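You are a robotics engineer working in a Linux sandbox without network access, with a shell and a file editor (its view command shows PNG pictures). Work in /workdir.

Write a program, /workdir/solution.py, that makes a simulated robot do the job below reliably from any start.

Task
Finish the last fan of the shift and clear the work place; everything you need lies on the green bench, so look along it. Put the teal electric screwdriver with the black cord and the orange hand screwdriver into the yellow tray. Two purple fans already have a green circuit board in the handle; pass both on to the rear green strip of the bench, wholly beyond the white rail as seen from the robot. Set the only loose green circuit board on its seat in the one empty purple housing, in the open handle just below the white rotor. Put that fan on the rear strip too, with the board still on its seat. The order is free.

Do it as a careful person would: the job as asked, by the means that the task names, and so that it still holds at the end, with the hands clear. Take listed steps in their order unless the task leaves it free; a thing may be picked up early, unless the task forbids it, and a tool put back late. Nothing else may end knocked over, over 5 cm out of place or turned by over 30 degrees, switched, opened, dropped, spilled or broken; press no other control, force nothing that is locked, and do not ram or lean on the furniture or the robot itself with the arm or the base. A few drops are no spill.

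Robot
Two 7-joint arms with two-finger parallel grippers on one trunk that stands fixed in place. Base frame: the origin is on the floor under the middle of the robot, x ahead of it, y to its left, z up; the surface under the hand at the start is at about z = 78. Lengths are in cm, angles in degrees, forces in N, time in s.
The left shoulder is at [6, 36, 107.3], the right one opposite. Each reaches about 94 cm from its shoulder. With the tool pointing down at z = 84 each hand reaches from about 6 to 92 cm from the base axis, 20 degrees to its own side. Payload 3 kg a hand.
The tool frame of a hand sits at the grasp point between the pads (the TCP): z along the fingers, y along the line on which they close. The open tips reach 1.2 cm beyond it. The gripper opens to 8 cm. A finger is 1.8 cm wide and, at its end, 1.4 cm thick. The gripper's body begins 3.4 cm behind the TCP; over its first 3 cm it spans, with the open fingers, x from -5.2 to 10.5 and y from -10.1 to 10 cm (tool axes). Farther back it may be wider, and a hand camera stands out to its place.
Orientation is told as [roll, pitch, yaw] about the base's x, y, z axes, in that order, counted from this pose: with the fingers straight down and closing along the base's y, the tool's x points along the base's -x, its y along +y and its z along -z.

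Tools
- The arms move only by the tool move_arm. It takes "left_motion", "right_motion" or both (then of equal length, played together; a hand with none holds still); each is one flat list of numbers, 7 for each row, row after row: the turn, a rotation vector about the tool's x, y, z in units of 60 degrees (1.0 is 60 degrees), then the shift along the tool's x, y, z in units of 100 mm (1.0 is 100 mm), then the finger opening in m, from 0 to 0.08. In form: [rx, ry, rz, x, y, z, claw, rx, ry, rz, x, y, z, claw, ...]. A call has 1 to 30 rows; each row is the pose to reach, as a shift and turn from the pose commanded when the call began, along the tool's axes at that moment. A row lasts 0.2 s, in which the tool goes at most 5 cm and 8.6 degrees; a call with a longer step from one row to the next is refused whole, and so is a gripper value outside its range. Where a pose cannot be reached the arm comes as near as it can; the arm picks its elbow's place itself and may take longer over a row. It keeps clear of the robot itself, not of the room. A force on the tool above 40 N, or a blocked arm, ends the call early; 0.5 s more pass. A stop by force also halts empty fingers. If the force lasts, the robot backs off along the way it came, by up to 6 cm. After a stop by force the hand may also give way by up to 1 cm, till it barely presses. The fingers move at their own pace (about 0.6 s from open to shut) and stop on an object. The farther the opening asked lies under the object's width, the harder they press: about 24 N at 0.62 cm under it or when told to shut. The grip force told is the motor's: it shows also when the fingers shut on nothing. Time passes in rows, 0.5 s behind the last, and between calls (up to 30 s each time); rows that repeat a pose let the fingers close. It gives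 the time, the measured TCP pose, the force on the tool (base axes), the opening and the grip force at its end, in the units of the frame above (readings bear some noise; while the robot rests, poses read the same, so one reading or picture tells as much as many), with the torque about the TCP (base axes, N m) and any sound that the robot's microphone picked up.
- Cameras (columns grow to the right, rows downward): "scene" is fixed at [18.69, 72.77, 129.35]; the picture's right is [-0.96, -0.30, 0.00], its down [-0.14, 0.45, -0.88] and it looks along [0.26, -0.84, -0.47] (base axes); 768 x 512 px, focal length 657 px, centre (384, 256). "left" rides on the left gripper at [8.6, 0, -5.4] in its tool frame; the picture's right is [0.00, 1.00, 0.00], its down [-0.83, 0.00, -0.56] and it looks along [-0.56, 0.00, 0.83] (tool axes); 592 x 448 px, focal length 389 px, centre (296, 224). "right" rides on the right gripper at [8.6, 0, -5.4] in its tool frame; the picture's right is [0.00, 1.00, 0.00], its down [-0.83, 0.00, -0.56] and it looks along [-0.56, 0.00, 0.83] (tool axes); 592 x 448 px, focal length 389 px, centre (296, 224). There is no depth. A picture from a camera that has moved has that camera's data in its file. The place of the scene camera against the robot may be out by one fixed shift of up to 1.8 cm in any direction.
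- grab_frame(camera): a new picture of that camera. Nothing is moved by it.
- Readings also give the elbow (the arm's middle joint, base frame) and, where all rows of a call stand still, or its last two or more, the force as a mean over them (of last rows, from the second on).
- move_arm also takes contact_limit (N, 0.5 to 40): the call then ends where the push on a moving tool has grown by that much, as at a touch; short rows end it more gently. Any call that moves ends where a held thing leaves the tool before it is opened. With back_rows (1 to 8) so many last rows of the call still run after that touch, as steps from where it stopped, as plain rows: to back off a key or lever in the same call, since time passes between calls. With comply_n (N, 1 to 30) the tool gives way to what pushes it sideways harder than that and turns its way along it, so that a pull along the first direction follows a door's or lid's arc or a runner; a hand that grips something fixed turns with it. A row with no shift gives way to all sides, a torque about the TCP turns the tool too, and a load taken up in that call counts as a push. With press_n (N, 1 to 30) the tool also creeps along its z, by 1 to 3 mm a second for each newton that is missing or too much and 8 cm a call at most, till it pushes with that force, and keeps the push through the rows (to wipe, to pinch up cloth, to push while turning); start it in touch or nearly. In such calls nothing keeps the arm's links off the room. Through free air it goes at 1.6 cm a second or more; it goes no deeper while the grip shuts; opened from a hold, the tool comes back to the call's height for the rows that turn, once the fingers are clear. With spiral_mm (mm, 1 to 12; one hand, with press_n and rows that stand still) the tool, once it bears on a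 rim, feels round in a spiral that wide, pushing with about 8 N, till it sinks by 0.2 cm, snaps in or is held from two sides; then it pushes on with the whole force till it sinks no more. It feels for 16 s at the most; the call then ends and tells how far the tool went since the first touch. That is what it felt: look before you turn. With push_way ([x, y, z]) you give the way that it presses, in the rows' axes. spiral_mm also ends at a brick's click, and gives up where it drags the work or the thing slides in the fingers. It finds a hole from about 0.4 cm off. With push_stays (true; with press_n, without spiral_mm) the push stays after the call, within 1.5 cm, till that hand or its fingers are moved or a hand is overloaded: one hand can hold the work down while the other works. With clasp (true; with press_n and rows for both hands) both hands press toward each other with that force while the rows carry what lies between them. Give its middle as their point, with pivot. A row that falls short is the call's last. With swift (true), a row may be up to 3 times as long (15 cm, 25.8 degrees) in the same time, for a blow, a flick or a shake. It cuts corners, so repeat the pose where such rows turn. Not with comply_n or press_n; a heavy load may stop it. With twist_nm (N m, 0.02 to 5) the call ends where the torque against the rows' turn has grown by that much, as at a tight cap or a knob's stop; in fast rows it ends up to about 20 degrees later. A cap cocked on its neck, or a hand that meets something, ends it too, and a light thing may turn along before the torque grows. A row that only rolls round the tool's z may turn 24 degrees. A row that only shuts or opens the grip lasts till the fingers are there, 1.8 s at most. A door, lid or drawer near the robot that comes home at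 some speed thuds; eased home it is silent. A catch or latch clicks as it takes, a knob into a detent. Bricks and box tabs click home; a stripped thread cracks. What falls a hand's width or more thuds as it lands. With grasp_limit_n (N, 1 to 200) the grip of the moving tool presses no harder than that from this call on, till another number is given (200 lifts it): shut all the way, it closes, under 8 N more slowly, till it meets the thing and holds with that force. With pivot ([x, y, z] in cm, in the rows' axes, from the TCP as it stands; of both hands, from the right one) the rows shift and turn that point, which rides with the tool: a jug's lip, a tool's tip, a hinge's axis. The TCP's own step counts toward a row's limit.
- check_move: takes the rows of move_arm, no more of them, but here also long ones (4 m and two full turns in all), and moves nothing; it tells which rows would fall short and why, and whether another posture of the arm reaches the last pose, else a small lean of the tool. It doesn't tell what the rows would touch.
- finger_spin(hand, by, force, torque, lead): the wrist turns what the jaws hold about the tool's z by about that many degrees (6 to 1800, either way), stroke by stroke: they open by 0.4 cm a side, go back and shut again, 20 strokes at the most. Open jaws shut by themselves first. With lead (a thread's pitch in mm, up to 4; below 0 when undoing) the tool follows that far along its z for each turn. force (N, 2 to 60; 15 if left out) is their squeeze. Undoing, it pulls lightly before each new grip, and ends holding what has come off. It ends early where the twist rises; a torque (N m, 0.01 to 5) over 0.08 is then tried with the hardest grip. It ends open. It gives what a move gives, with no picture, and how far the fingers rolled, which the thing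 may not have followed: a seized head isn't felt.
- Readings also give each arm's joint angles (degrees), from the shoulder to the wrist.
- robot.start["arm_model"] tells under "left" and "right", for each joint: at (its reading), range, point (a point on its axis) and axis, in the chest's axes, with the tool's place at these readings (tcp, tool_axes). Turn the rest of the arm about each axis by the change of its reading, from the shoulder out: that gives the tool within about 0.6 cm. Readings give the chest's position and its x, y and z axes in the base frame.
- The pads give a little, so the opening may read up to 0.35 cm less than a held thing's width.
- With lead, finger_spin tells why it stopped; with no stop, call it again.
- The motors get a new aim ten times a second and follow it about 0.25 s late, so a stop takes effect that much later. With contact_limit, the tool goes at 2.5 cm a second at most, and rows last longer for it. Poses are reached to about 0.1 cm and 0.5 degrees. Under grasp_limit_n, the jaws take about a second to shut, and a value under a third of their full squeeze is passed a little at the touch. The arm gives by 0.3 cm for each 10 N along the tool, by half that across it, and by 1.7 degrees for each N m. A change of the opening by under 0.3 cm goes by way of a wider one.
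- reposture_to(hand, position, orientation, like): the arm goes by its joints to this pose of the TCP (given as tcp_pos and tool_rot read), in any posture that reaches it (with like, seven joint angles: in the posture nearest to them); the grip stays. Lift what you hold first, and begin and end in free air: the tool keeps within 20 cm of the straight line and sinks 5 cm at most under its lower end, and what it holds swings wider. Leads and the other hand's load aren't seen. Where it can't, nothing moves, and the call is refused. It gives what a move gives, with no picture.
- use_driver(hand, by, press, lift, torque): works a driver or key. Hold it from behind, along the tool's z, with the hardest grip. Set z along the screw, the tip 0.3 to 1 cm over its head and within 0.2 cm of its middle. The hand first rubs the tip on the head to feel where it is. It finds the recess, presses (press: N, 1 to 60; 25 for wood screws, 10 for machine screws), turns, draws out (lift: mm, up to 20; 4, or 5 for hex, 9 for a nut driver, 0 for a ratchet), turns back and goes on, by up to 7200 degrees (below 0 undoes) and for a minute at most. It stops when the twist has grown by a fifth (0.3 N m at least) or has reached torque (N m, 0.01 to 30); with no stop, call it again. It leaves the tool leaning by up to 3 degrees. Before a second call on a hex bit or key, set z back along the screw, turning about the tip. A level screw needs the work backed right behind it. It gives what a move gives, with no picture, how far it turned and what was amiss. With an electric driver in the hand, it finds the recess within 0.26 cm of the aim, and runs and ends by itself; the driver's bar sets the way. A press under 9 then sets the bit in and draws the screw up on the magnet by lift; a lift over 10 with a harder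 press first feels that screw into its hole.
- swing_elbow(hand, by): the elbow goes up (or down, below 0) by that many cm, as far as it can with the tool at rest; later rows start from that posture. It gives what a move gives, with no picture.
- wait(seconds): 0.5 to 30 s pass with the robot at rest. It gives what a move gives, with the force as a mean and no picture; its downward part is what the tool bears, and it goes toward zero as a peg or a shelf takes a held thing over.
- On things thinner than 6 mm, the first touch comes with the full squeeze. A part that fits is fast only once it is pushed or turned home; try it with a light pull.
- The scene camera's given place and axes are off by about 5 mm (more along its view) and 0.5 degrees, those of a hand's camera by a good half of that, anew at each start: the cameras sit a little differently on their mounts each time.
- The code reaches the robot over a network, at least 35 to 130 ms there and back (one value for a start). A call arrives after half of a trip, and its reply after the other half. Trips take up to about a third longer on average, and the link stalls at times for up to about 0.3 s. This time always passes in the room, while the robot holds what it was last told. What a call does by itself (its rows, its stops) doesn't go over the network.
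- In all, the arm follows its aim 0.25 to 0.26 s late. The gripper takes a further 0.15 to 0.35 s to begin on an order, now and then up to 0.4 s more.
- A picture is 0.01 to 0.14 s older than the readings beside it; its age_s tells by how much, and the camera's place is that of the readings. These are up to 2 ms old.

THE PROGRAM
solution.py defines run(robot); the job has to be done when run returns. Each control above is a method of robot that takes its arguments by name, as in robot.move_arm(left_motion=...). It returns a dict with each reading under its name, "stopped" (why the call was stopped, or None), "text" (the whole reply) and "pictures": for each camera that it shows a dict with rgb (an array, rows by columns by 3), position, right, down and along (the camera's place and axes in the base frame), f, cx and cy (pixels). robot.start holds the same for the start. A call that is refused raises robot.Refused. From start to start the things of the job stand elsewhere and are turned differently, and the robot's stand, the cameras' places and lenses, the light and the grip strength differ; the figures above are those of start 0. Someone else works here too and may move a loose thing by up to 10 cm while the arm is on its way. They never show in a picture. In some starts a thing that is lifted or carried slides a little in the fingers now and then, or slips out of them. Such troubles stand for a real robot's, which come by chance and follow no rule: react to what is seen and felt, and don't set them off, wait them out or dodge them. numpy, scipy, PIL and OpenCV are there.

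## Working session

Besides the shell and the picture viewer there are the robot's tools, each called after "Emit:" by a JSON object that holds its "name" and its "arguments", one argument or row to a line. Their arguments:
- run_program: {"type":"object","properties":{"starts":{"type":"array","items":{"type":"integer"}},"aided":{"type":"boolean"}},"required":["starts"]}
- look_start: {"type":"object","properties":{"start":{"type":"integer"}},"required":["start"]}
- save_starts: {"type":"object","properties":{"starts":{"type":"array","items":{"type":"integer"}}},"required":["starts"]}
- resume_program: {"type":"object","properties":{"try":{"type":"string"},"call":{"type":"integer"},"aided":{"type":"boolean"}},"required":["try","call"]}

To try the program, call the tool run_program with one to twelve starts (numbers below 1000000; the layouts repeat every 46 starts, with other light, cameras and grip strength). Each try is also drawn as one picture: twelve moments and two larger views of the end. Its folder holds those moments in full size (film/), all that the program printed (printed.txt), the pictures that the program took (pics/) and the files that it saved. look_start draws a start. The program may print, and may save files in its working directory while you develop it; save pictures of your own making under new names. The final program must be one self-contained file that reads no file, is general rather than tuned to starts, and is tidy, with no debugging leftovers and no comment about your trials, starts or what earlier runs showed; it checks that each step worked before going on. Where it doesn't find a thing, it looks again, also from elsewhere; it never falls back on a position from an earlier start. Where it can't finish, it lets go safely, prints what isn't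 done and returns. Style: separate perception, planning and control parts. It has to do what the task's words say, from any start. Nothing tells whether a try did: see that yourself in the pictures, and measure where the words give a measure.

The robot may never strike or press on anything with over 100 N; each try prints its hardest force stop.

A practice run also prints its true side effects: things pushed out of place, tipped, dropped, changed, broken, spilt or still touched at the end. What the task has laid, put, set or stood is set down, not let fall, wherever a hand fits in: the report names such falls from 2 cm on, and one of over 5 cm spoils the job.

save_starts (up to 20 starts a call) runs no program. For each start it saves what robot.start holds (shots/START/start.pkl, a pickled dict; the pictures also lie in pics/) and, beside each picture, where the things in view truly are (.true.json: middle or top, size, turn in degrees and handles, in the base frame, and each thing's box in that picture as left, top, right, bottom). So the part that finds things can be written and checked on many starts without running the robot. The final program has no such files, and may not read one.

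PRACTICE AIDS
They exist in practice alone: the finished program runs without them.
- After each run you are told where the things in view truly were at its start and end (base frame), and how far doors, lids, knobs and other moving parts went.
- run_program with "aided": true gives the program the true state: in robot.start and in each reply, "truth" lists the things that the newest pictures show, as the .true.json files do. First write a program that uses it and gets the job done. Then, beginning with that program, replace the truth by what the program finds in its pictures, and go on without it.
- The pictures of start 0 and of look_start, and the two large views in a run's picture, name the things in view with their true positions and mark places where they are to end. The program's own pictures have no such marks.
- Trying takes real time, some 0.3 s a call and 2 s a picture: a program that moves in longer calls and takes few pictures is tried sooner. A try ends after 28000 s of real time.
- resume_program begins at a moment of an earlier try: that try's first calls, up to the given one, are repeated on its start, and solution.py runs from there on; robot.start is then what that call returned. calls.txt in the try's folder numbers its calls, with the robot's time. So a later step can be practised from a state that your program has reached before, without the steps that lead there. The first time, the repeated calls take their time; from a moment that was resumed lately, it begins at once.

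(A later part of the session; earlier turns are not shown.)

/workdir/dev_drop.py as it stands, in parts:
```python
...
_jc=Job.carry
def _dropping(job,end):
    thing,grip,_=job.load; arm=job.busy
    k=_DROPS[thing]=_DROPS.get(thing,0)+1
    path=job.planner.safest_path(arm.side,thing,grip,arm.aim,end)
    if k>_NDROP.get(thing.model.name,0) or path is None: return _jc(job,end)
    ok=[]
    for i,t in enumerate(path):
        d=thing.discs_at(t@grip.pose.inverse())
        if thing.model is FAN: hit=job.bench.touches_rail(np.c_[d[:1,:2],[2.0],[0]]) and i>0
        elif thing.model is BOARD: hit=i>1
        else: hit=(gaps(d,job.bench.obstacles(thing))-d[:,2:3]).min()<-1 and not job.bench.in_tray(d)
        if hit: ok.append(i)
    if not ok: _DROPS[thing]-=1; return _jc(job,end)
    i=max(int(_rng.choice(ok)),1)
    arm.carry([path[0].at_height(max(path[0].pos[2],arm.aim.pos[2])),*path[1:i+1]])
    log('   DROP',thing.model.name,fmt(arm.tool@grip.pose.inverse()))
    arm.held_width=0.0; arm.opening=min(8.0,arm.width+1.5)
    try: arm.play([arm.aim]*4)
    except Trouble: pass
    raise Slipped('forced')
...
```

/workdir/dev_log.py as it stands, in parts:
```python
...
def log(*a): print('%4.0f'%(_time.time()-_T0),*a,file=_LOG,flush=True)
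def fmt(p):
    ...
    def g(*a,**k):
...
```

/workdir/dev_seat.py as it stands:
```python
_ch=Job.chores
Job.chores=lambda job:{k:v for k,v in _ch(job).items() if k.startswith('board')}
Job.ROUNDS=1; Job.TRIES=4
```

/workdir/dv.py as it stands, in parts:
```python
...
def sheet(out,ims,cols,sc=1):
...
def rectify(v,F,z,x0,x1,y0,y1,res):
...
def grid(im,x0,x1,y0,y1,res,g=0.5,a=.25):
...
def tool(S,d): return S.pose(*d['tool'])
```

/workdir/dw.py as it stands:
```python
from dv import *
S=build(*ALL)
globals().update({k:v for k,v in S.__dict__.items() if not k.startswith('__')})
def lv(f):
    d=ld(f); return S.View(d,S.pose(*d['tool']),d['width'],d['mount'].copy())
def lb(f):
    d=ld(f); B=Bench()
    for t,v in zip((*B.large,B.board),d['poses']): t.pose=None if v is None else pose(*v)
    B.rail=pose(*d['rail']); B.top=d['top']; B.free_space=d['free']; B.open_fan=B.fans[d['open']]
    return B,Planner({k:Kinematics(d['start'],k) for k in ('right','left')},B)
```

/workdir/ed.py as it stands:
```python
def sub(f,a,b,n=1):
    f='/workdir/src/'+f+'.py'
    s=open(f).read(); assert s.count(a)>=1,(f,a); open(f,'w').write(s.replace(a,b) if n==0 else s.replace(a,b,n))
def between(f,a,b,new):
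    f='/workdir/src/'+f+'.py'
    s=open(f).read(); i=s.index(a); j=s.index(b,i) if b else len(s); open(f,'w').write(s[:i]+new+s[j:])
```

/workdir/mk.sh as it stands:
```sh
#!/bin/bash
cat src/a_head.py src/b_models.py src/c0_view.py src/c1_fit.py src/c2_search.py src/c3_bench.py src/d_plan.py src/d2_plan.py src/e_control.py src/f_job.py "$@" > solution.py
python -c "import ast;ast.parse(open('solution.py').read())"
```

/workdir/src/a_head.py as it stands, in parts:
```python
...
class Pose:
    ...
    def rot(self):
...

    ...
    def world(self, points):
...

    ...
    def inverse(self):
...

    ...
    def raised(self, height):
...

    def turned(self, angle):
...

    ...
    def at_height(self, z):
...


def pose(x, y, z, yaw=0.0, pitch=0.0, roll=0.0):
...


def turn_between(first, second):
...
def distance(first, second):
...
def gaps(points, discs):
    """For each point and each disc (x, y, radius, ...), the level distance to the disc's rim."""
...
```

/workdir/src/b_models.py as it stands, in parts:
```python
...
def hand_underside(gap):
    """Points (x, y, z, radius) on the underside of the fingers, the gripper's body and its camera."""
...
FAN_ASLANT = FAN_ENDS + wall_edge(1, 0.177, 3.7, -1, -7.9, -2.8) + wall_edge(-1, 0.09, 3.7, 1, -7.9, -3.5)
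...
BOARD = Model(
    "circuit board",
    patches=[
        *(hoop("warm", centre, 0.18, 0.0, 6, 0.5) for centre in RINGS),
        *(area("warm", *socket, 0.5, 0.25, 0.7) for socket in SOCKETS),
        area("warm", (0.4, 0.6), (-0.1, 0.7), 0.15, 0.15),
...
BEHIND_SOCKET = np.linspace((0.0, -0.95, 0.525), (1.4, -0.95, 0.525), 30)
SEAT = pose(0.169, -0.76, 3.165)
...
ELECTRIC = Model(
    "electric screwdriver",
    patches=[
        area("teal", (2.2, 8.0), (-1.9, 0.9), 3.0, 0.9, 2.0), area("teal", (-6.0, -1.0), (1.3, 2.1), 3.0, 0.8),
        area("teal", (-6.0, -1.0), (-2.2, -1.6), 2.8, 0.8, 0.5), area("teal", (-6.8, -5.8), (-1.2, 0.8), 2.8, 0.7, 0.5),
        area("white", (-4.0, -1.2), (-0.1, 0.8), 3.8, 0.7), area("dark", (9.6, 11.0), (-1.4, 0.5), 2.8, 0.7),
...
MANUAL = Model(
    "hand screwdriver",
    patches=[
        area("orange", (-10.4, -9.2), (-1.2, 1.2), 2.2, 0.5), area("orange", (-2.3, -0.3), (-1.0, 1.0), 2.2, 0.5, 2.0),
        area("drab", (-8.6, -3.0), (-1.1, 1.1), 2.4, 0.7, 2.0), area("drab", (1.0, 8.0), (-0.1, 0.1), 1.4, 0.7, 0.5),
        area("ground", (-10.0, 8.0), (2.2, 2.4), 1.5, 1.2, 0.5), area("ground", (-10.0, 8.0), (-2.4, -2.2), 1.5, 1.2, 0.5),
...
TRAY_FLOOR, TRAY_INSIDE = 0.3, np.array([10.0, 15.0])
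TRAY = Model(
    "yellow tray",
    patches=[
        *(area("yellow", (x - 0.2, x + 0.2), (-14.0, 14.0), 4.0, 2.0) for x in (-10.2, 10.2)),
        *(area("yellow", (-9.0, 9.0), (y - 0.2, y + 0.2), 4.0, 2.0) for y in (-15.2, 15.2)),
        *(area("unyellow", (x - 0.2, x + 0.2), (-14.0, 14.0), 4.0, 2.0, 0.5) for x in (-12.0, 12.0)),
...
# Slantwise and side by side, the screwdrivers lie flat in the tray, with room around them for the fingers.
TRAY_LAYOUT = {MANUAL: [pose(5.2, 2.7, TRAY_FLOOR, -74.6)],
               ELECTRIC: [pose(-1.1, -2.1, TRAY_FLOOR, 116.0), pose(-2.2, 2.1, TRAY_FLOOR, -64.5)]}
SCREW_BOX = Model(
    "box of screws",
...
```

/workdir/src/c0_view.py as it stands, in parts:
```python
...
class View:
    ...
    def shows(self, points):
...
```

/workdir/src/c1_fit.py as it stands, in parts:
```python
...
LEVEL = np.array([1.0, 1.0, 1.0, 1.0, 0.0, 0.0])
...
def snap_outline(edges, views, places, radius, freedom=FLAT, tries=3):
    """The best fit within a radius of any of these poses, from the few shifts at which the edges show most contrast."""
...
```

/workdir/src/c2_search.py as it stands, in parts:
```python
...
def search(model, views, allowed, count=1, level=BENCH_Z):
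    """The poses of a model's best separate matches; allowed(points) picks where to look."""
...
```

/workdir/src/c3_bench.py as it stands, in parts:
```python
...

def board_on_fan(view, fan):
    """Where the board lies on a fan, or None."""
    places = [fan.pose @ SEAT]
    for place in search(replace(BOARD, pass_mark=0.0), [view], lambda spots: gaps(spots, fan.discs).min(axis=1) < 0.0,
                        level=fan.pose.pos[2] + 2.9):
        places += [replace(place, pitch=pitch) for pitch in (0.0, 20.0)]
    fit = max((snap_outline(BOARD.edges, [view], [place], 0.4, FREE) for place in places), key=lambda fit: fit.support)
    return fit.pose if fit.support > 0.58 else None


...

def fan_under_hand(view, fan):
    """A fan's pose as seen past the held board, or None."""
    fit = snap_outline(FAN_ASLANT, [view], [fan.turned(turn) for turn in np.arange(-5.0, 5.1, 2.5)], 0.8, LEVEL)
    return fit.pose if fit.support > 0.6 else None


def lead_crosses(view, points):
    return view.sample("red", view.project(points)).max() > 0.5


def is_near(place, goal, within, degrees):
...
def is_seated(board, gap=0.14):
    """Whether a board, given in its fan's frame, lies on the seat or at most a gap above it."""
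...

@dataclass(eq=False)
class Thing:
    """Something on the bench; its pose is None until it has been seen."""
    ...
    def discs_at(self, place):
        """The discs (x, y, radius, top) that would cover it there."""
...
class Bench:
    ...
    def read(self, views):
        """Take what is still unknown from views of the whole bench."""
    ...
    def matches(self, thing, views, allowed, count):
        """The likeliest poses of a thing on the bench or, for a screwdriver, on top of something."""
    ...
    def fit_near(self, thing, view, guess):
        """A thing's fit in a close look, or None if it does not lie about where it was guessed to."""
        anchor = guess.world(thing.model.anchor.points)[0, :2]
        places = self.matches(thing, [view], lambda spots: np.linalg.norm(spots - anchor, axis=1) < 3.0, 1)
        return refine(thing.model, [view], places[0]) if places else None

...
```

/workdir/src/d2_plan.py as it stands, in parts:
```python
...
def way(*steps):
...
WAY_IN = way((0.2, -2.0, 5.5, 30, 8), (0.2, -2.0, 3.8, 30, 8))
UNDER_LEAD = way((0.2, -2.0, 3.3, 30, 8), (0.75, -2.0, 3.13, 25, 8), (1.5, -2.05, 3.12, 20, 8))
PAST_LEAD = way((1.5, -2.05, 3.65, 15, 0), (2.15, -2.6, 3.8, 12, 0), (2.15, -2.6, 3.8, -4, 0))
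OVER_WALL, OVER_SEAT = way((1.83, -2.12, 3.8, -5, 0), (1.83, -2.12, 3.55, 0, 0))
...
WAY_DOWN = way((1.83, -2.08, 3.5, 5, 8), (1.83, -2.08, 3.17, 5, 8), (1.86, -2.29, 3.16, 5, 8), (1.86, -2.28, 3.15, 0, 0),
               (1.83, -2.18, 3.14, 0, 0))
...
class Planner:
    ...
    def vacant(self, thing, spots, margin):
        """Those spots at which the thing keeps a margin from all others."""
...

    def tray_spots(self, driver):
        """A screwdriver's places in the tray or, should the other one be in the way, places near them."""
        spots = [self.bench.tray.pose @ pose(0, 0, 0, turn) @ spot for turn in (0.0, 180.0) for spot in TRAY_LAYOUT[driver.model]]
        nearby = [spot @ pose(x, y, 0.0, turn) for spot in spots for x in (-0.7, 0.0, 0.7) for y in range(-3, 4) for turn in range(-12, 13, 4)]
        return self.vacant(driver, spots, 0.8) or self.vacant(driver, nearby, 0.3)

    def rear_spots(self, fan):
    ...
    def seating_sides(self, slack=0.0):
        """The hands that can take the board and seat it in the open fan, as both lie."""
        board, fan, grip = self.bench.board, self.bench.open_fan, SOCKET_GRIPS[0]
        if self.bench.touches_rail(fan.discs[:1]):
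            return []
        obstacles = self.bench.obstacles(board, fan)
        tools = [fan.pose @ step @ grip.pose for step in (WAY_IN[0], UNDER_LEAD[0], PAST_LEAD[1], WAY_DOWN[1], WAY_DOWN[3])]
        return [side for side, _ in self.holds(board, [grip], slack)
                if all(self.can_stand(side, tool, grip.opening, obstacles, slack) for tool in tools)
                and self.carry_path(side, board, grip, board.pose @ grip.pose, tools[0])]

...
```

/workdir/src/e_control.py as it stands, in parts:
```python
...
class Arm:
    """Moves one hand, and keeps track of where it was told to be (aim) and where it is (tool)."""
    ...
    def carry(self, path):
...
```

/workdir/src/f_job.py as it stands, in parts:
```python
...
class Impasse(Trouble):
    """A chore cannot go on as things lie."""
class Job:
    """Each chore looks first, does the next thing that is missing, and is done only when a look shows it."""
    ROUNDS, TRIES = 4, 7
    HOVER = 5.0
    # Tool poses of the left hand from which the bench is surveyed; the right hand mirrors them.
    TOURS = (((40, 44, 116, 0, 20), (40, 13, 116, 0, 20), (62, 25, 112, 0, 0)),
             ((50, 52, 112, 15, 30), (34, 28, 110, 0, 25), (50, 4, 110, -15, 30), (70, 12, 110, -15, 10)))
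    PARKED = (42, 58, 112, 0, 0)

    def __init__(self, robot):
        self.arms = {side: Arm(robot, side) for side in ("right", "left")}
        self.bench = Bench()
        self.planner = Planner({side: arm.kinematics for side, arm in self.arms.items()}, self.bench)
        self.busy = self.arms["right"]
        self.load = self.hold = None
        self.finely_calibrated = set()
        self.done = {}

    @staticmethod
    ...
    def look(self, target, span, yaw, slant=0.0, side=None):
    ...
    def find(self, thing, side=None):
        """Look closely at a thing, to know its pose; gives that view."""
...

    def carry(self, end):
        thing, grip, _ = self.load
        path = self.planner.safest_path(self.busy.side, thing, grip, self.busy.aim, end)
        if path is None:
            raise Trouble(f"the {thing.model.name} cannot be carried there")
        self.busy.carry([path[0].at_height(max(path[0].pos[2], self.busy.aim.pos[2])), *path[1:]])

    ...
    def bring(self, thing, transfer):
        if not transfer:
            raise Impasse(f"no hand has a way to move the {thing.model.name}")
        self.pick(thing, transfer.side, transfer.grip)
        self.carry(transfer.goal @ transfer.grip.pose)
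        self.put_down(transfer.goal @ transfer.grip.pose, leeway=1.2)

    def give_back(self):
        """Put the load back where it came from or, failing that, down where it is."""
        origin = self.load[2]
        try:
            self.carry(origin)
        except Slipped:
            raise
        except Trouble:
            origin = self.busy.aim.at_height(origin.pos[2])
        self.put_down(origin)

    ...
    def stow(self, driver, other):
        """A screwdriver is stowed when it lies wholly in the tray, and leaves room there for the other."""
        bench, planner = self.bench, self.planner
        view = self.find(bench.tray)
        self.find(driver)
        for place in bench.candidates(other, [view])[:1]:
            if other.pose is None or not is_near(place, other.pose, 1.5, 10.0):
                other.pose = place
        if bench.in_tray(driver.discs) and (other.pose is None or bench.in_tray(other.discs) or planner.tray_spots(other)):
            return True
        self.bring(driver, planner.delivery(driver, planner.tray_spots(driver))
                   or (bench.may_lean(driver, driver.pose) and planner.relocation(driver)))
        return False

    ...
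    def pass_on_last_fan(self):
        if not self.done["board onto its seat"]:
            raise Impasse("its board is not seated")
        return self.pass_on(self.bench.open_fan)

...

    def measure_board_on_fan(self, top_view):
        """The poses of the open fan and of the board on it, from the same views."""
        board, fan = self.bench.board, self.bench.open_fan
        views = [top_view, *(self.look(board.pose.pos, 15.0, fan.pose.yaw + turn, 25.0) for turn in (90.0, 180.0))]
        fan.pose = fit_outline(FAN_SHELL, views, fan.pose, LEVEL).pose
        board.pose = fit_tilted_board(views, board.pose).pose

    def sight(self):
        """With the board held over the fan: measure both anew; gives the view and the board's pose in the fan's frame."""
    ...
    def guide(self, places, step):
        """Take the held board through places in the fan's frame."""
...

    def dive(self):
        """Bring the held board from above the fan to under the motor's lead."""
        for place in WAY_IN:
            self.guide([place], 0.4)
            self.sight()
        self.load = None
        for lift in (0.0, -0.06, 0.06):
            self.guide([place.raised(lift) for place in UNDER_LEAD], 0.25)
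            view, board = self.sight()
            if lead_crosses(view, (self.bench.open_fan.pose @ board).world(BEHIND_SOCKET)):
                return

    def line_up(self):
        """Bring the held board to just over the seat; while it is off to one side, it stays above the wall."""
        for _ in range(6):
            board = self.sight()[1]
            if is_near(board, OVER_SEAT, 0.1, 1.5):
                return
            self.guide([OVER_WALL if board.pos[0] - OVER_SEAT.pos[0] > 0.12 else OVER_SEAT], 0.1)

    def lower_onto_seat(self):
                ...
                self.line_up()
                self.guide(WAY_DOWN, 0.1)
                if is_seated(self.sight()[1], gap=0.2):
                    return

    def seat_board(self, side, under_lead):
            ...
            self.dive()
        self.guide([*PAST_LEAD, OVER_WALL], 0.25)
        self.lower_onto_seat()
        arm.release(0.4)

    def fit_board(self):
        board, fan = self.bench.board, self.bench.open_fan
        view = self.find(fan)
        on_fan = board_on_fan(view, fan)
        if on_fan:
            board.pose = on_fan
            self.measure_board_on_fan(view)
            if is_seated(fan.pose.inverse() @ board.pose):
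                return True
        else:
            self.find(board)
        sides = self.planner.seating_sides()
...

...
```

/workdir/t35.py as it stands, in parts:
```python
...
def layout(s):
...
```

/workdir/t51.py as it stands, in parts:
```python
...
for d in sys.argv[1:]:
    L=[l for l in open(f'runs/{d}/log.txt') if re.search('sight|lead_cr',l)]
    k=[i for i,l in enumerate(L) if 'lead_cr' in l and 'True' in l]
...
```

View /workdir/v/a.png

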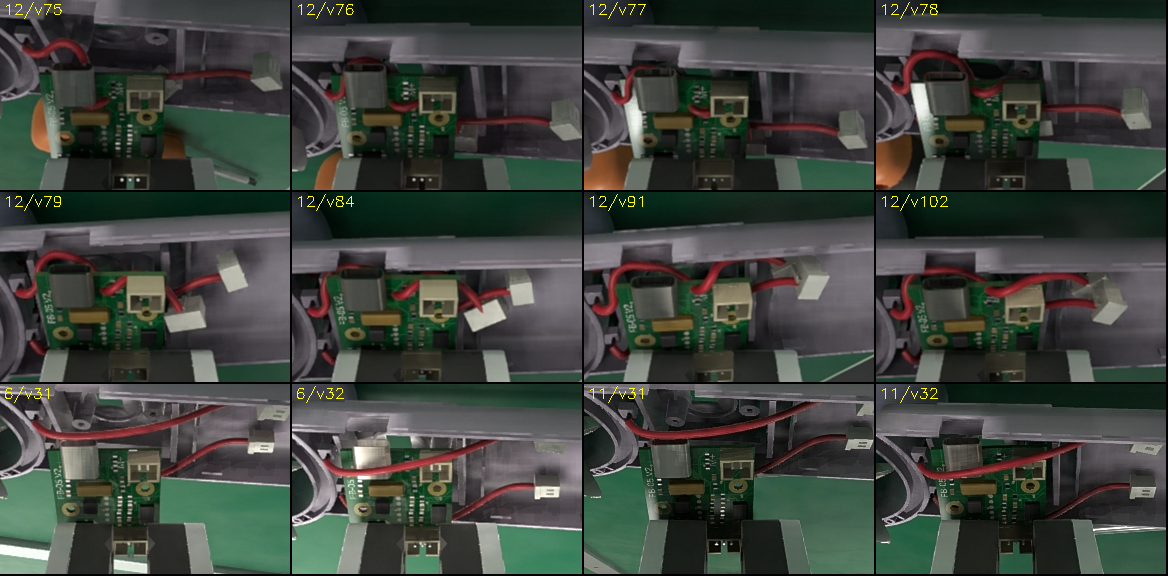

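```bash
cd /workdir; cat > t52.py <<'E'
from dw import *
import sys
ims=[]
for d in sys.argv[1:]:
    L=[l for l in open(f'runs/{d}/log.txt') if 'board_on_fan' in l]
    for l in (L[0],L[-2] if len(L)>2 else L[-1])[(0 if d==sys.argv[1] else 1):]:
        m=re.search(r'(v\d+) fan\((.*?)\|(\S+)',l); v=lv(f'runs/{d}/{m[1]}.pkl'); F=pose(*map(float,m[2].split()),float(m[3]))
        im=grid(rectify(v,F,3.4,-2.6,2.6,-5.2,2,0.015),-2.6,2.6,-5.2,2,0.015,1.0,.2); cv2.putText(im,d[4:],(100,40),0,.6,(255,255,0),1); ims.append(im)
sheet('v/a.png',ims,min(len(ims),3 if len(ims)<7 else 4),1 if len(ims)<7 else .8)
E
python t52.py 034_start3 034_start6 034_start8 034_start9 034_start11
```

```text
(no output)
```

View /workdir/v/a.png

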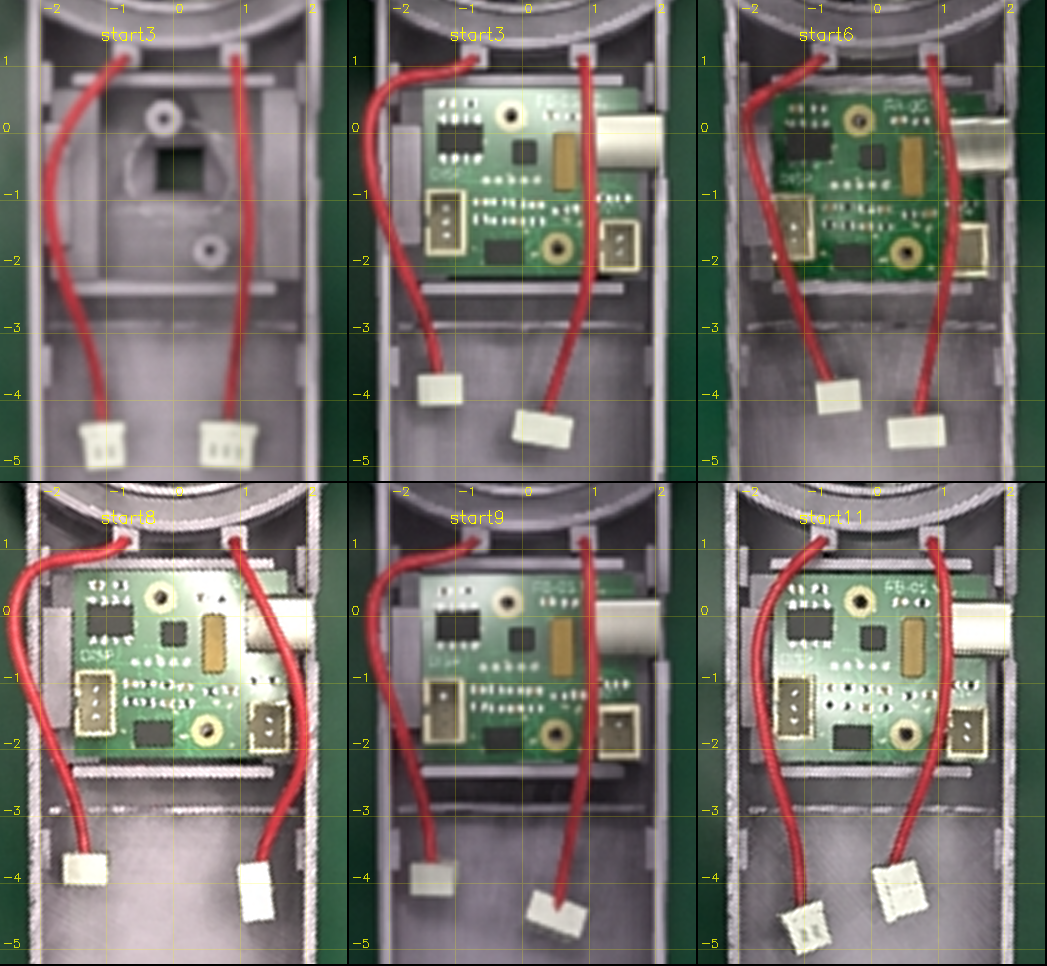

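View /workdir/runs/034_start12/film.png

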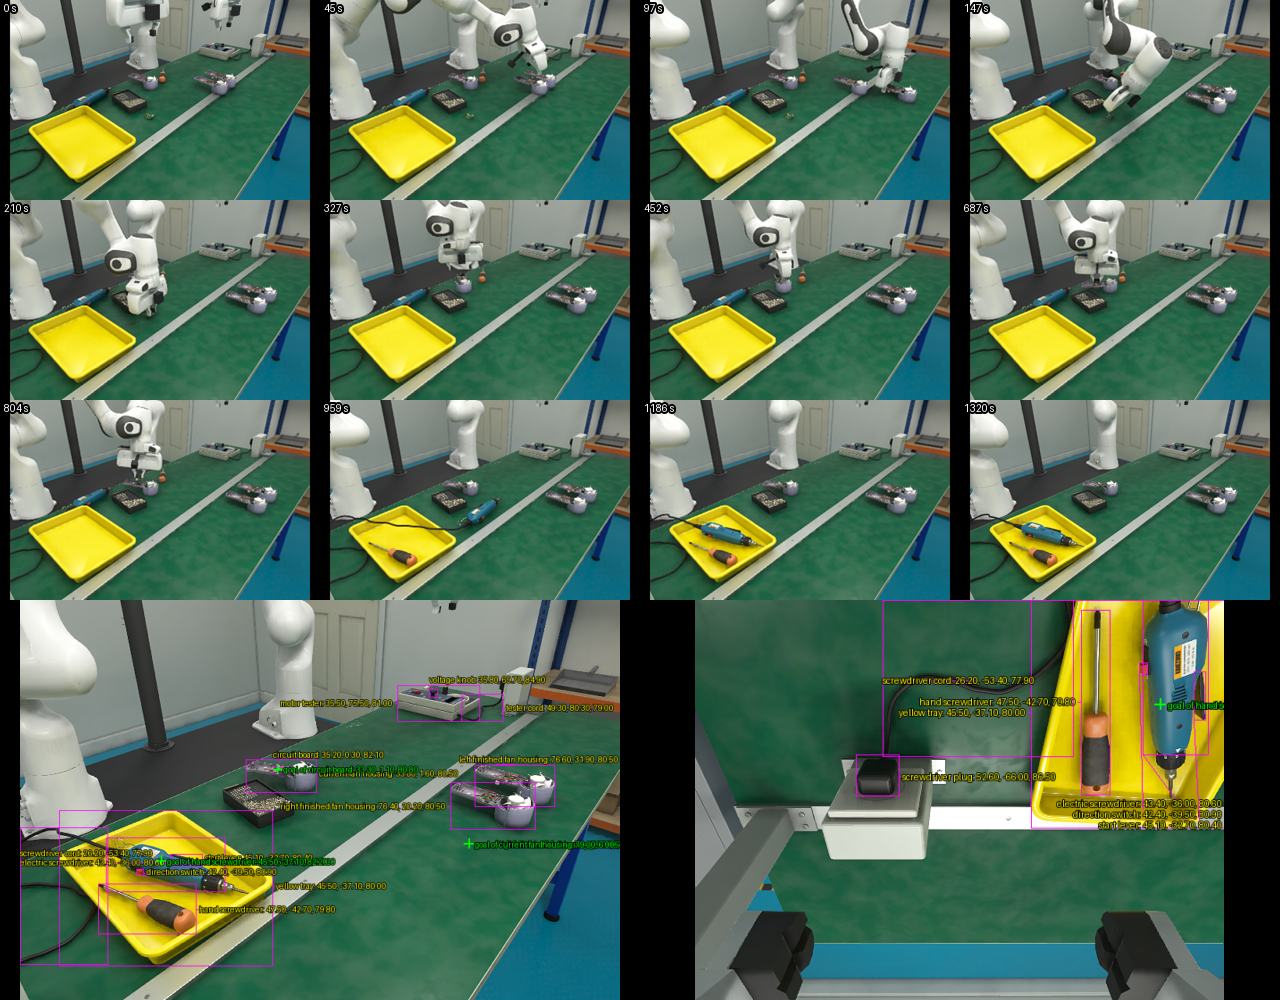

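```bash
cd /workdir; sed -n '160,175p' runs/034_start12/log.txt | cut -c1-200
```

```text
2039 > pursue  electric screwdriver into the tray 
2043    confirm v113 yellow tray fit0.57(45.36 -37.23 78.00|86.1 0.0 0.0) moved 0.0
2053    confirm v114 electric screwdriver fit0.69(24.73 -20.98 78.00|97.0 0.0 0.0) moved 0.2
2068 > bring  electric screwdriver(24.73 -20.98 78.00|97.0 0.0 0.0) left g(-0.75 0.00 1.90|180.0 -0.0 0.0) -> (54.73 -8.98 78.00|97.0 -0.0 0.0)
2098    still v115 0.42 (0.02 -0.01 0.00|-1.0 -0.0 0.0)
2117    carry n 19 z 82.1..85.5 mid [40.0, -16.0, 86.0] w 4.99
2144    release at (54.98 -9.69 80.31|-82.9 -0.3 -0.2) w 5.01 F 3.7
2156    confirm v116 yellow tray fit0.65(45.28 -37.40 78.00|86.9 0.0 0.0) moved 0.2
2160    confirm v117 electric screwdriver fit0.71(54.73 -9.10 78.00|95.6 0.0 0.0) moved 0.1
2160 > bring  electric screwdriver(54.73 -9.10 78.00|95.6 0.0 0.0) right g(-0.75 0.00 1.90|0.0 -0.0 0.0) -> (43.24 -36.19 78.30|22.9 -0.0 0.0)
2172    still v118 0.42 (0.22 -0.02 0.00|-0.0 -0.0 0.0)
2180    carry n 20 z 82.1..84.5 mid [43.0, -21.0, 84.0] w 5.01
2205    release at (42.57 -36.53 80.80|22.9 0.1 -0.2) w 5.01 F 2.3
2224    confirm v119 yellow tray fit0.69(45.30 -37.17 78.00|86.5 0.0 0.0) moved 0.2
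2231    confirm v120 electric screwdriver fit0.47(43.20 -36.26 78.00|21.5 0.0 0.0) moved 0.3
2231 > pursue  first finished fan onto the rear strip 
```

```bash
cd /workdir; cat > t53.py <<'E'
from dw import *
from scipy.optimize import minimize
E,M,T=Thing(ELECTRIC),Thing(MANUAL),Thing(TRAY,pose(0,0,0))
def clear(pe,pm):
    de,dm=E.discs_at(pe),M.discs_at(pm)
    wall=lambda d:(TRAY_INSIDE-np.abs(d[:,:2])-d[:,2:3]).min()
    def fing(p,g,others):
        u=hand_underside(g.opening)[:20]; w=(p@g.pose).world(u[:,:3])
        G=gaps(w,others); return G[w[:,2:3]<others[:,3]+0.3].min()
    return np.array([wall(de),wall(dm),(gaps(de,dm)-de[:,2:3]).min(),fing(pe,ELECTRIC.grips[0][0],np.vstack([T.discs,dm])),fing(pm,MANUAL.grips[0][0],T.discs),fing(pm,MANUAL.grips[1][0],np.vstack([T.discs,de]))])
pm=pose(5.2,2.7,.3,-74.6)
for pe in (pose(-1.1,-2.1,.3,116),pose(-2.2,2.1,.3,-64.5)): print(clear(pe,pm).round(2))
pm=pose(-5.2,2.7,.3,180+74.6)
for x0 in ((1.1,-2.1,64),(2.2,2.1,-115.5)):
    best=max(((clear(pose(x0[0]+a,x0[1]+b,.3,x0[2]+c),pm)[[0,2,3]]-[0,0.2,0]).min(),a,b,c) for a in np.arange(-1.5,1.51,.1) for b in np.arange(-.8,.81,.2) for c in np.arange(-6,6.1,1))
    p=np.add(x0,best[1:]); print(p.round(2),clear(pose(p[0],p[1],.3,p[2]),pm).round(2))
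E
python t53.py
```

```text
[1.49 1.51 2.73 1.3  0.3  0.89]
[1.44 1.51 2.36 0.31 0.3  0.7 ]
[ 1.1 -1.7 66. ] [1.22 1.51 2.78 1.28 0.3  0.89]
[   2.7    1.7 -110.5] [0.84 1.51 3.07 0.7  0.3  0.89]
```

```bash
cd /workdir; cp -r src src_v34; cat >> t53.py <<'E'
for p in ((2.4,1.9,-113),(2.5,1.9,-112),(2.5,2.0,-112.5)): print(p,clear(pose(p[0],p[1],.3,p[2]),pm).round(2))
E
python t53.py | tail -3; cat t35.py; cat t48.py
```

```text
(2.4, 1.9, -113) [0.74 1.51 2.67 0.45 0.3  0.89]
(2.5, 1.9, -112) [0.8  1.51 2.78 0.52 0.3  0.89]
(2.5, 2.0, -112.5) [0.72 1.51 2.73 0.54 0.3  0.89]
# planner on true layouts
from dv import *
import json,time,sys
S=build(*ALL); pose=S.pose
def layout(s):
    T={}
    for f in glob.glob(f'shots/{s}/**/*.true.json',recursive=True):
        j=json.load(open(f)); L=j if isinstance(j,list) else j.get('things') or j.get('truth') or list(j.values())[0]
        for o in L: T[o['name']]=o
    P=lambda n,z=78,t=0: pose(*T[n]['centre'][:2],z,T[n]['yaw']+t)
    B=S.Bench(); dx,dy=np.array(T['right finished fan housing']['centre'][:2])-[63,18.7]
    B.rail=pose(67.8+dx,0,78); B.tray.pose=P('yellow tray'); B.screw_box.pose=pose(43.2+dx,-14.9+dy,78,82)
    B.board.pose=P('circuit board')@S.BOARD.rest; B.drivers[0].pose=P('hand screwdriver'); B.drivers[1].pose=P('electric screwdriver',78,90)
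    for f,n,z in zip(B.fans,('left finished','right finished','current'),(78.8,78.8,78)): f.pose=P(n+' fan housing',z)
    B.open_fan=B.fans[2]
    C=B.CELLS; g=(C[...,0]>25.5+dx)&(C[...,0]<97+dx)&(C[...,1]<58+dy)&(C[...,1]>-58+dy)&(np.abs(B.tray.pose.local(C)[...,:2])>[9,14]).any(-1)
    B.free_space=S.ndimage.distance_transform_edt(g); B.top=g*1.0
    st=ld(f'shots/{s}/start.pkl')
    return B,S.Planner({k:S.Kinematics(st,k) for k in ('right','left')},B)
def show(P,th,t):
    if not t: return ' NONE'
    path=P.carry_path(t.side,th,t.grip,th.pose@t.grip.pose,t.goal@t.grip.pose); h=max(p.pos[2] for p in path)-78-t.grip.pose.pos[2]
    t0=time.time(); q=P.safest_path(t.side,th,t.grip,th.pose@t.grip.pose,t.goal@t.grip.pose); dt=time.time()-t0; up=lambda p:sum(x.pos[2]-78-t.grip.pose.pos[2]>3 for x in p)
    extra=f'[{len(path)}/{up(path)}>{len(q)}/{up(q)} {dt:.1f}s]' if len(q)!=len(path) else ''
    th.pose=t.goal; return extra+f" {t.side[0]}({t.goal.pos[0]:.0f},{t.goal.pos[1]:.0f},{t.goal.yaw:.0f})h{h:.1f}t{abs(path[-1].yaw-path[0].yaw):.0f}"
if __name__=='__main__':
  for s in map(int,sys.argv[1:] or range(20)):
    B,P=layout(s); out=f'{s:2d}'; t0=time.time()
    def fan(f):
        o=' | f'
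        for k in range(3):
            if B.past_rail(f.discs).min()>1.3: break
            t=P.delivery(f,P.rear_spots(f)); o+=show(P,f,t)
            if not t: break
        return o
    out+=fan(B.fans[0])+fan(B.fans[1])+' | b'
    for k in range(3):
        sides=P.seating_sides()
        if sides: out+=' '+''.join(x[0] for x in sides); break
        th,t=P.seating_aid(); out+=' '+th.model.name[0]+':'+show(P,th,t)
    B.board.pose=None
    out+=fan(B.fans[2])
    for d in B.drivers:
        out+=' | '+d.model.name[0]
        for k in range(3):
            if B.in_tray(d.discs): break
            t=P.delivery(d,P.tray_spots(d)); out+=show(P,d,t)
            if t is None: break
    print(out,f'{time.time()-t0:.0f}s',flush=True)
from t35 import *
def case(s,**kw):
    B,P=layout(s)
    for f in B.fans: f.pose=None
    B.board.pose=None
    for k,v in kw.items(): B.drivers['he'.index(k)].pose=pose(*v)
    d=B.drivers['he'.index(list(kw)[-1])]; t0=time.time()
    t=P.delivery(d,P.tray_spots(d)); print(s,len(P.tray_spots(d)),[len(P.holds(d,g)) for g in d.model.grips],t and np.round(t.grip.pose.values,1),show(P,d,t or P.relocation(d)),'%.0fs'%(time.time()-t0))
case(2,h=(51.0,-26.7,79.92,90.9,-13.9,0)); case(2,h=(51.0,-26.7,80.9,90.9,-17,0))
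case(11,e=(31.12,-23.97,78.32,103.5,3.6,0))
case(0,h=(52.59,-31.51,78,3.3,0,0),e=(47.96,-33.09,81.45,39.6,-3.5,0))
case(7,h=(57.11,-27.7,78,2.2,0,0),e=(50.77,-31.63,78,32.2,0,0))
```

```bash
cd /workdir; cat > e1.py <<'E'
from ed import *
between('b_models','TRAY_LAYOUT = ','SCREW_BOX = ','''TRAY_LAYOUTS = ({MANUAL: pose(5.2, 2.7, TRAY_FLOOR, -74.6), ELECTRIC: pose(-1.1, -2.1, TRAY_FLOOR, 116.0)},
                {MANUAL: pose(-5.2, 2.7, TRAY_FLOOR, -105.4), ELECTRIC: pose(1.1, -1.7, TRAY_FLOOR, 66.0)})
''')
sub('d2_plan','''        """A screwdriver's places in the tray or, should the other one be in the way, places near them."""
        spots = [self.bench.tray.pose @ pose(0, 0, 0, turn) @ spot for turn in (0.0, 180.0) for spot in TRAY_LAYOUT[driver.model]]
        nearby = [spot @ pose(x, y, 0.0, turn) for spot in spots for x in (-0.7, 0.0, 0.7) for y in range(-3, 4) for turn in range(-12, 13, 4)]
        return self.vacant(driver, spots, 0.8) or self.vacant(driver, nearby, 0.3)
''','''        """A screwdriver's place in the tray or, should the other one be in the way, places near it."""
        spots = [layout[driver.model] for layout in self.tray_layouts()]
        nearby = [spot @ pose(x, y, 0.0, turn) for spot in spots for x in (-0.7, 0.0, 0.7) for y in range(-3, 4) for turn in range(-12, 13, 4)]
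        return self.vacant(driver, spots, 0.8)[:1] or self.vacant(driver, nearby, 0.3)
''')
sub('d2_plan','''    def tray_spots(self, driver):''','''    def tray_layouts(self):
        """The layouts in which the cord leads away from the robot; first the one that turns its screwdriver least."""
        tray, electric = self.bench.tray.pose, self.bench.drivers[1].pose
        layouts = [{model: tray.turned(turn) @ spot for model, spot in layout.items()} for layout in TRAY_LAYOUTS for turn in (0, 180)]
        return sorted((layout for layout in layouts if layout[ELECTRIC].rot[0, 0] < 0.0),
                      key=lambda layout: turn_between(layout[ELECTRIC], electric or tray))

    def tray_spots(self, driver):''')
sub('c3_bench','''        anchor = guess.world(thing.model.anchor.points)[0, :2]
        places = self.matches(thing, [view], lambda spots: np.linalg.norm(spots - anchor, axis=1) < 3.0, 1)
''','''        places = self.matches(thing, [view], lambda spots: gaps(spots, thing.discs_at(guess)).min(axis=1) < 1.0, 1)
''')
sub('f_job','''            if other.pose is None or not is_near(place, other.pose, 1.5, 10.0):''','''            if view.shows(other.discs_at(place)[:, [0, 1, 3]]).all() and not (other.pose and is_near(place, other.pose, 1.5, 10.0)):''')
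sub('f_job','leeway=1.2)','leeway=1.9)')
sub('f_job','''    def carry(self, end):
''','''    def carry(self, end, clearance=0.0):
''')
sub('f_job','''        self.busy.carry([path[0].at_height(max(path[0].pos[2], self.busy.aim.pos[2])), *path[1:]])''','''        first, *rest = (tool.raised(clearance) for tool in path)
        self.busy.carry([first.at_height(max(first.pos[2], self.busy.aim.pos[2])), *rest])''')
sub('f_job','''        """Put the load back where it came from or, failing that, down where it is."""''','''        """Put the load, which may hang askew by now, back where it came from or, failing that, down where it is."""''')
sub('f_job','self.carry(origin)\n','self.carry(origin, clearance=2.0)\n')
# seating
between('d2_plan','PAST_LEAD = ','@dataclass','''PAST_LEAD = way((1.45, -2.1, 3.45, 18, 0), (1.45, -2.6, 3.5, 17, 0), (1.5, -2.6, 3.78, 12, 0), (2.15, -2.6, 3.78, 11, 0),
                (2.15, -2.6, 3.78, -4, 0))
OVER_WALL, OVER_SEAT = way((1.83, -2.12, 3.78, -5, 0), (1.83, -2.12, 3.55, 0, 0))
# From over the seat, its corner dips between the ribs and feels for one of them; then it is laid flat.
DIPPED, *WAY_DOWN = way((1.83, -2.08, 3.12, 3, 8), (1.86, -2.29, 3.12, 3, 8), (1.86, -2.28, 3.13, 0, 0), (1.83, -2.18, 3.13, 0, 0))


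''')
sub('d2_plan','PAST_LEAD[1], WAY_DOWN[1], WAY_DOWN[3])','PAST_LEAD[-2], DIPPED, WAY_DOWN[-1])')
between('c3_bench' if 'def fan_under_hand' in open('src/c3_bench.py').read() else 'c2_search','def fan_under_hand','def lead_crosses','''def fan_under_hand(view, fan):
    """A fan's pose as seen past the held board, or None."""
    fits = (snap_outline(FAN_ASLANT, [view], [fan.turned(turn) for turn in np.arange(-most, most + 0.1, 2.5)], radius, LEVEL)
            for most, radius in ((5.0, 0.8), (25.0, 1.5)))
    return next((fit.pose for fit in fits if fit.support > 0.6), None)


''')
sub('c3_bench','''@dataclass(eq=False)
class Thing''','''def is_over_seat(board):
    """Whether a board, given in its fan's frame, lies over the seat, if only on a lead."""
    off = board.pos - SEAT.pos
    return np.linalg.norm(off[:2]) < 0.4 and off[2] < 0.55 and board.tilt < 10.0


@dataclass(eq=False)
class Thing''')
between('f_job','    def dive(self):','    def line_up','''    def follow(self, place, step):
        """Bring the held board to a place, and go after the fan as the leads push it away; gives the last sight."""
        for _ in range(3):
            self.guide([place], step)
            view, board = self.sight()
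            if distance(board, place) < 0.18:
                break
        return view, board

    def dive(self):
        """Bring the held board from above the fan to under the motor's lead."""
        for place in WAY_IN:
            self.guide([place], 0.4)
            self.sight()
        self.load = None
        for lift in (0.0, -0.06, 0.06):
            *way_there, end = (place.raised(lift) for place in UNDER_LEAD)
            self.guide(way_there, 0.25)
            view, board = self.follow(end, 0.25)
            if lead_crosses(view, (self.bench.open_fan.pose @ board).world(BEHIND_SOCKET)):
                return

''')
sub('f_job','''                self.guide(WAY_DOWN, 0.1)
''','''                self.follow(DIPPED, 0.1)
                self.guide(WAY_DOWN, 0.1)
''')
sub('f_job','''        view = self.find(fan)
        on_fan = board_on_fan(view, fan)
        if on_fan:
            board.pose = on_fan
            self.measure_board_on_fan(view)
            if is_seated(fan.pose.inverse() @ board.pose):
                return True
        else:
''','''        view, on_fan = self.look_into_fan()
        self.board_in_place = False
        if on_fan:
            board.pose = on_fan
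            self.measure_board_on_fan(view)
            self.board_in_place = is_over_seat(fan.pose.inverse() @ board.pose)
            if is_seated(fan.pose.inverse() @ board.pose):
                return True
            if self.board_in_place and self.seatings >= self.SEATINGS:
                raise Impasse("it lies over its seat, but not flat on it")
        else:
''')
sub('f_job','''    def measure_board_on_fan(self''','''    def look_into_fan(self):
        """A view of the open fan, and where the board lies on it, if it does."""
        board, fan = self.bench.board, self.bench.open_fan
        view = self.find(fan)
        place = board_on_fan(view, fan)
        for turn in (90.0, 180.0, 270.0):
            if place is None and (board.pose is None or gaps(board.pose.pos, fan.discs).min() < 0.5):
                view = self.look(fan.pose.world(SEAT.pos), BOARD.span, fan.pose.yaw + turn)
                place = board_on_fan(view, fan)
        return view, place

    def measure_board_on_fan(self''')
sub('f_job','''        if not self.done["board onto its seat"]:''','''        if not self.board_in_place:''')
sub('f_job','''        self.guide([*PAST_LEAD, OVER_WALL], 0.25)
''','''        self.seatings, self.board_in_place = self.seatings + 1, False
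        self.guide([*PAST_LEAD, OVER_WALL], 0.25)
''')
sub('f_job','ROUNDS, TRIES = 4, 7','ROUNDS, TRIES, SEATINGS = 4, 7, 3')
sub('f_job','''        self.done = {}
''','''        self.seatings, self.board_in_place = 0, False
        self.done = {}
''')
E
python e1.py; cat >> dev_log.py <<'E'
_ord=Arm.order
def _order(arm,control,**k):
    s=_ord(arm,control,**k)
    if s or arm.force>8: log('   STOP',arm.side,fmt(arm.tool),'F %.0f'%arm.force,s[:110])
    return s
Arm.order=_order
E
sed -i 's/def _dropping(job,end):/def _dropping(job,end,clearance=0.0):\n    if clearance: return _jc(job,end,clearance)/' dev_drop.py
./mk.sh dev_log.py dev_seat.py; python t35.py 0 1 2 3 4 5 6 7 8 9 > o1.txt & python t35.py 10 11 12 13 14 15 16 17 18 19 > o2.txt; wait; cat o1.txt o2.txt | sed 's/^\(..\).*| h/\1 h/'
```

```text
 0 h[38/21>50/13 0.4s] r(48,-45,-16)h4.6t60 | e l(30,-8,97)h2.2t0 r(53,-39,155)h4.6t58 5s
 1 h[39/28>50/18 0.4s] r(48,-45,-16)h4.6t75 | e l(30,-8,97)h2.2t0 r(53,-39,155)h4.6t58 7s
 2 h r(60,-40,-85)h4.6t174 | e l(35,-11,97)h2.2t0 r(53,-44,106)h4.6t9 14s
 3 h[32/23>45/13 0.3s] r(57,-38,-84)h4.6t0 | e l(30,-8,97)h2.2t0 r(50,-42,107)h4.6t10 4s
 4 h r(53,-35,-16)h4.6t201 | e r(58,-29,155)h4.6t58 4s
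 5 h[32/20>38/14 0.3s] r(64,-34,-79)h4.6t71 | e r(58,-39,112)h4.6t15 4s
 6 h l(41,30,-88)h2.2t0[43/23>53/13 0.4s] r(48,-45,-16)h4.6t72 | e l(30,-8,97)h2.2t0 r(53,-39,155)h4.6t58 5s
 7 h l(52,32,96)h2.2t0[36/19>42/14 0.4s] r(53,-40,-16)h4.6t112 | e r(58,-34,155)h4.6t58 10s
 8 h[36/20>48/13 0.4s] r(53,-35,-16)h4.6t19 | e r(58,-29,155)h4.6t58 8s
 9 h[33/22>46/12 0.4s] r(60,-32,-82)h4.6t82 | e r(53,-36,109)h4.6t12 2s
10 h[37/24>49/11 0.4s] r(51,-36,-77)h4.6t3 | e l(25,-3,97)h2.2t0 r(45,-40,114)h4.6t17 3s
11 h[29/16>35/11 0.3s] r(50,-20,-76)h4.6t104 | e[14/13>17/12 0.2s] l(44,-25,115)h4.6t18 3s
12 h[38/27>46/11 0.4s] r(43,-42,-18)h4.6t146 | e l(25,-3,97)h2.2t0 r(47,-36,153)h4.6t56 3s
13 h r(43,-40,-16)h4.6t216 | e l(48,-34,155)h4.6t58 12s
14 h[31/22>45/18 0.3s] r(48,-45,-16)h4.6t83 | e l(30,-8,97)h2.2t0 r(53,-39,155)h4.6t58 4s
15 h l(43,-40,-16)h4.6t274 | e l(48,-34,155)h4.6t58 3s
16 h r(43,-40,-16)h4.6t104 | e l(48,-34,155)h4.6t58 5s
17 h[34/23>47/17 0.4s] r(53,-45,-16)h4.6t30 | e l(35,-11,97)h2.2t0 r(58,-39,155)h4.6t58 3s
18 h r(53,-40,-16)h4.6t156 | e r(58,-34,155)h4.6t58 18s
19 h[34/20>39/10 0.4s] r(53,-40,-16)h4.6t105 | e r(58,-34,155)h4.6t58 8s
```

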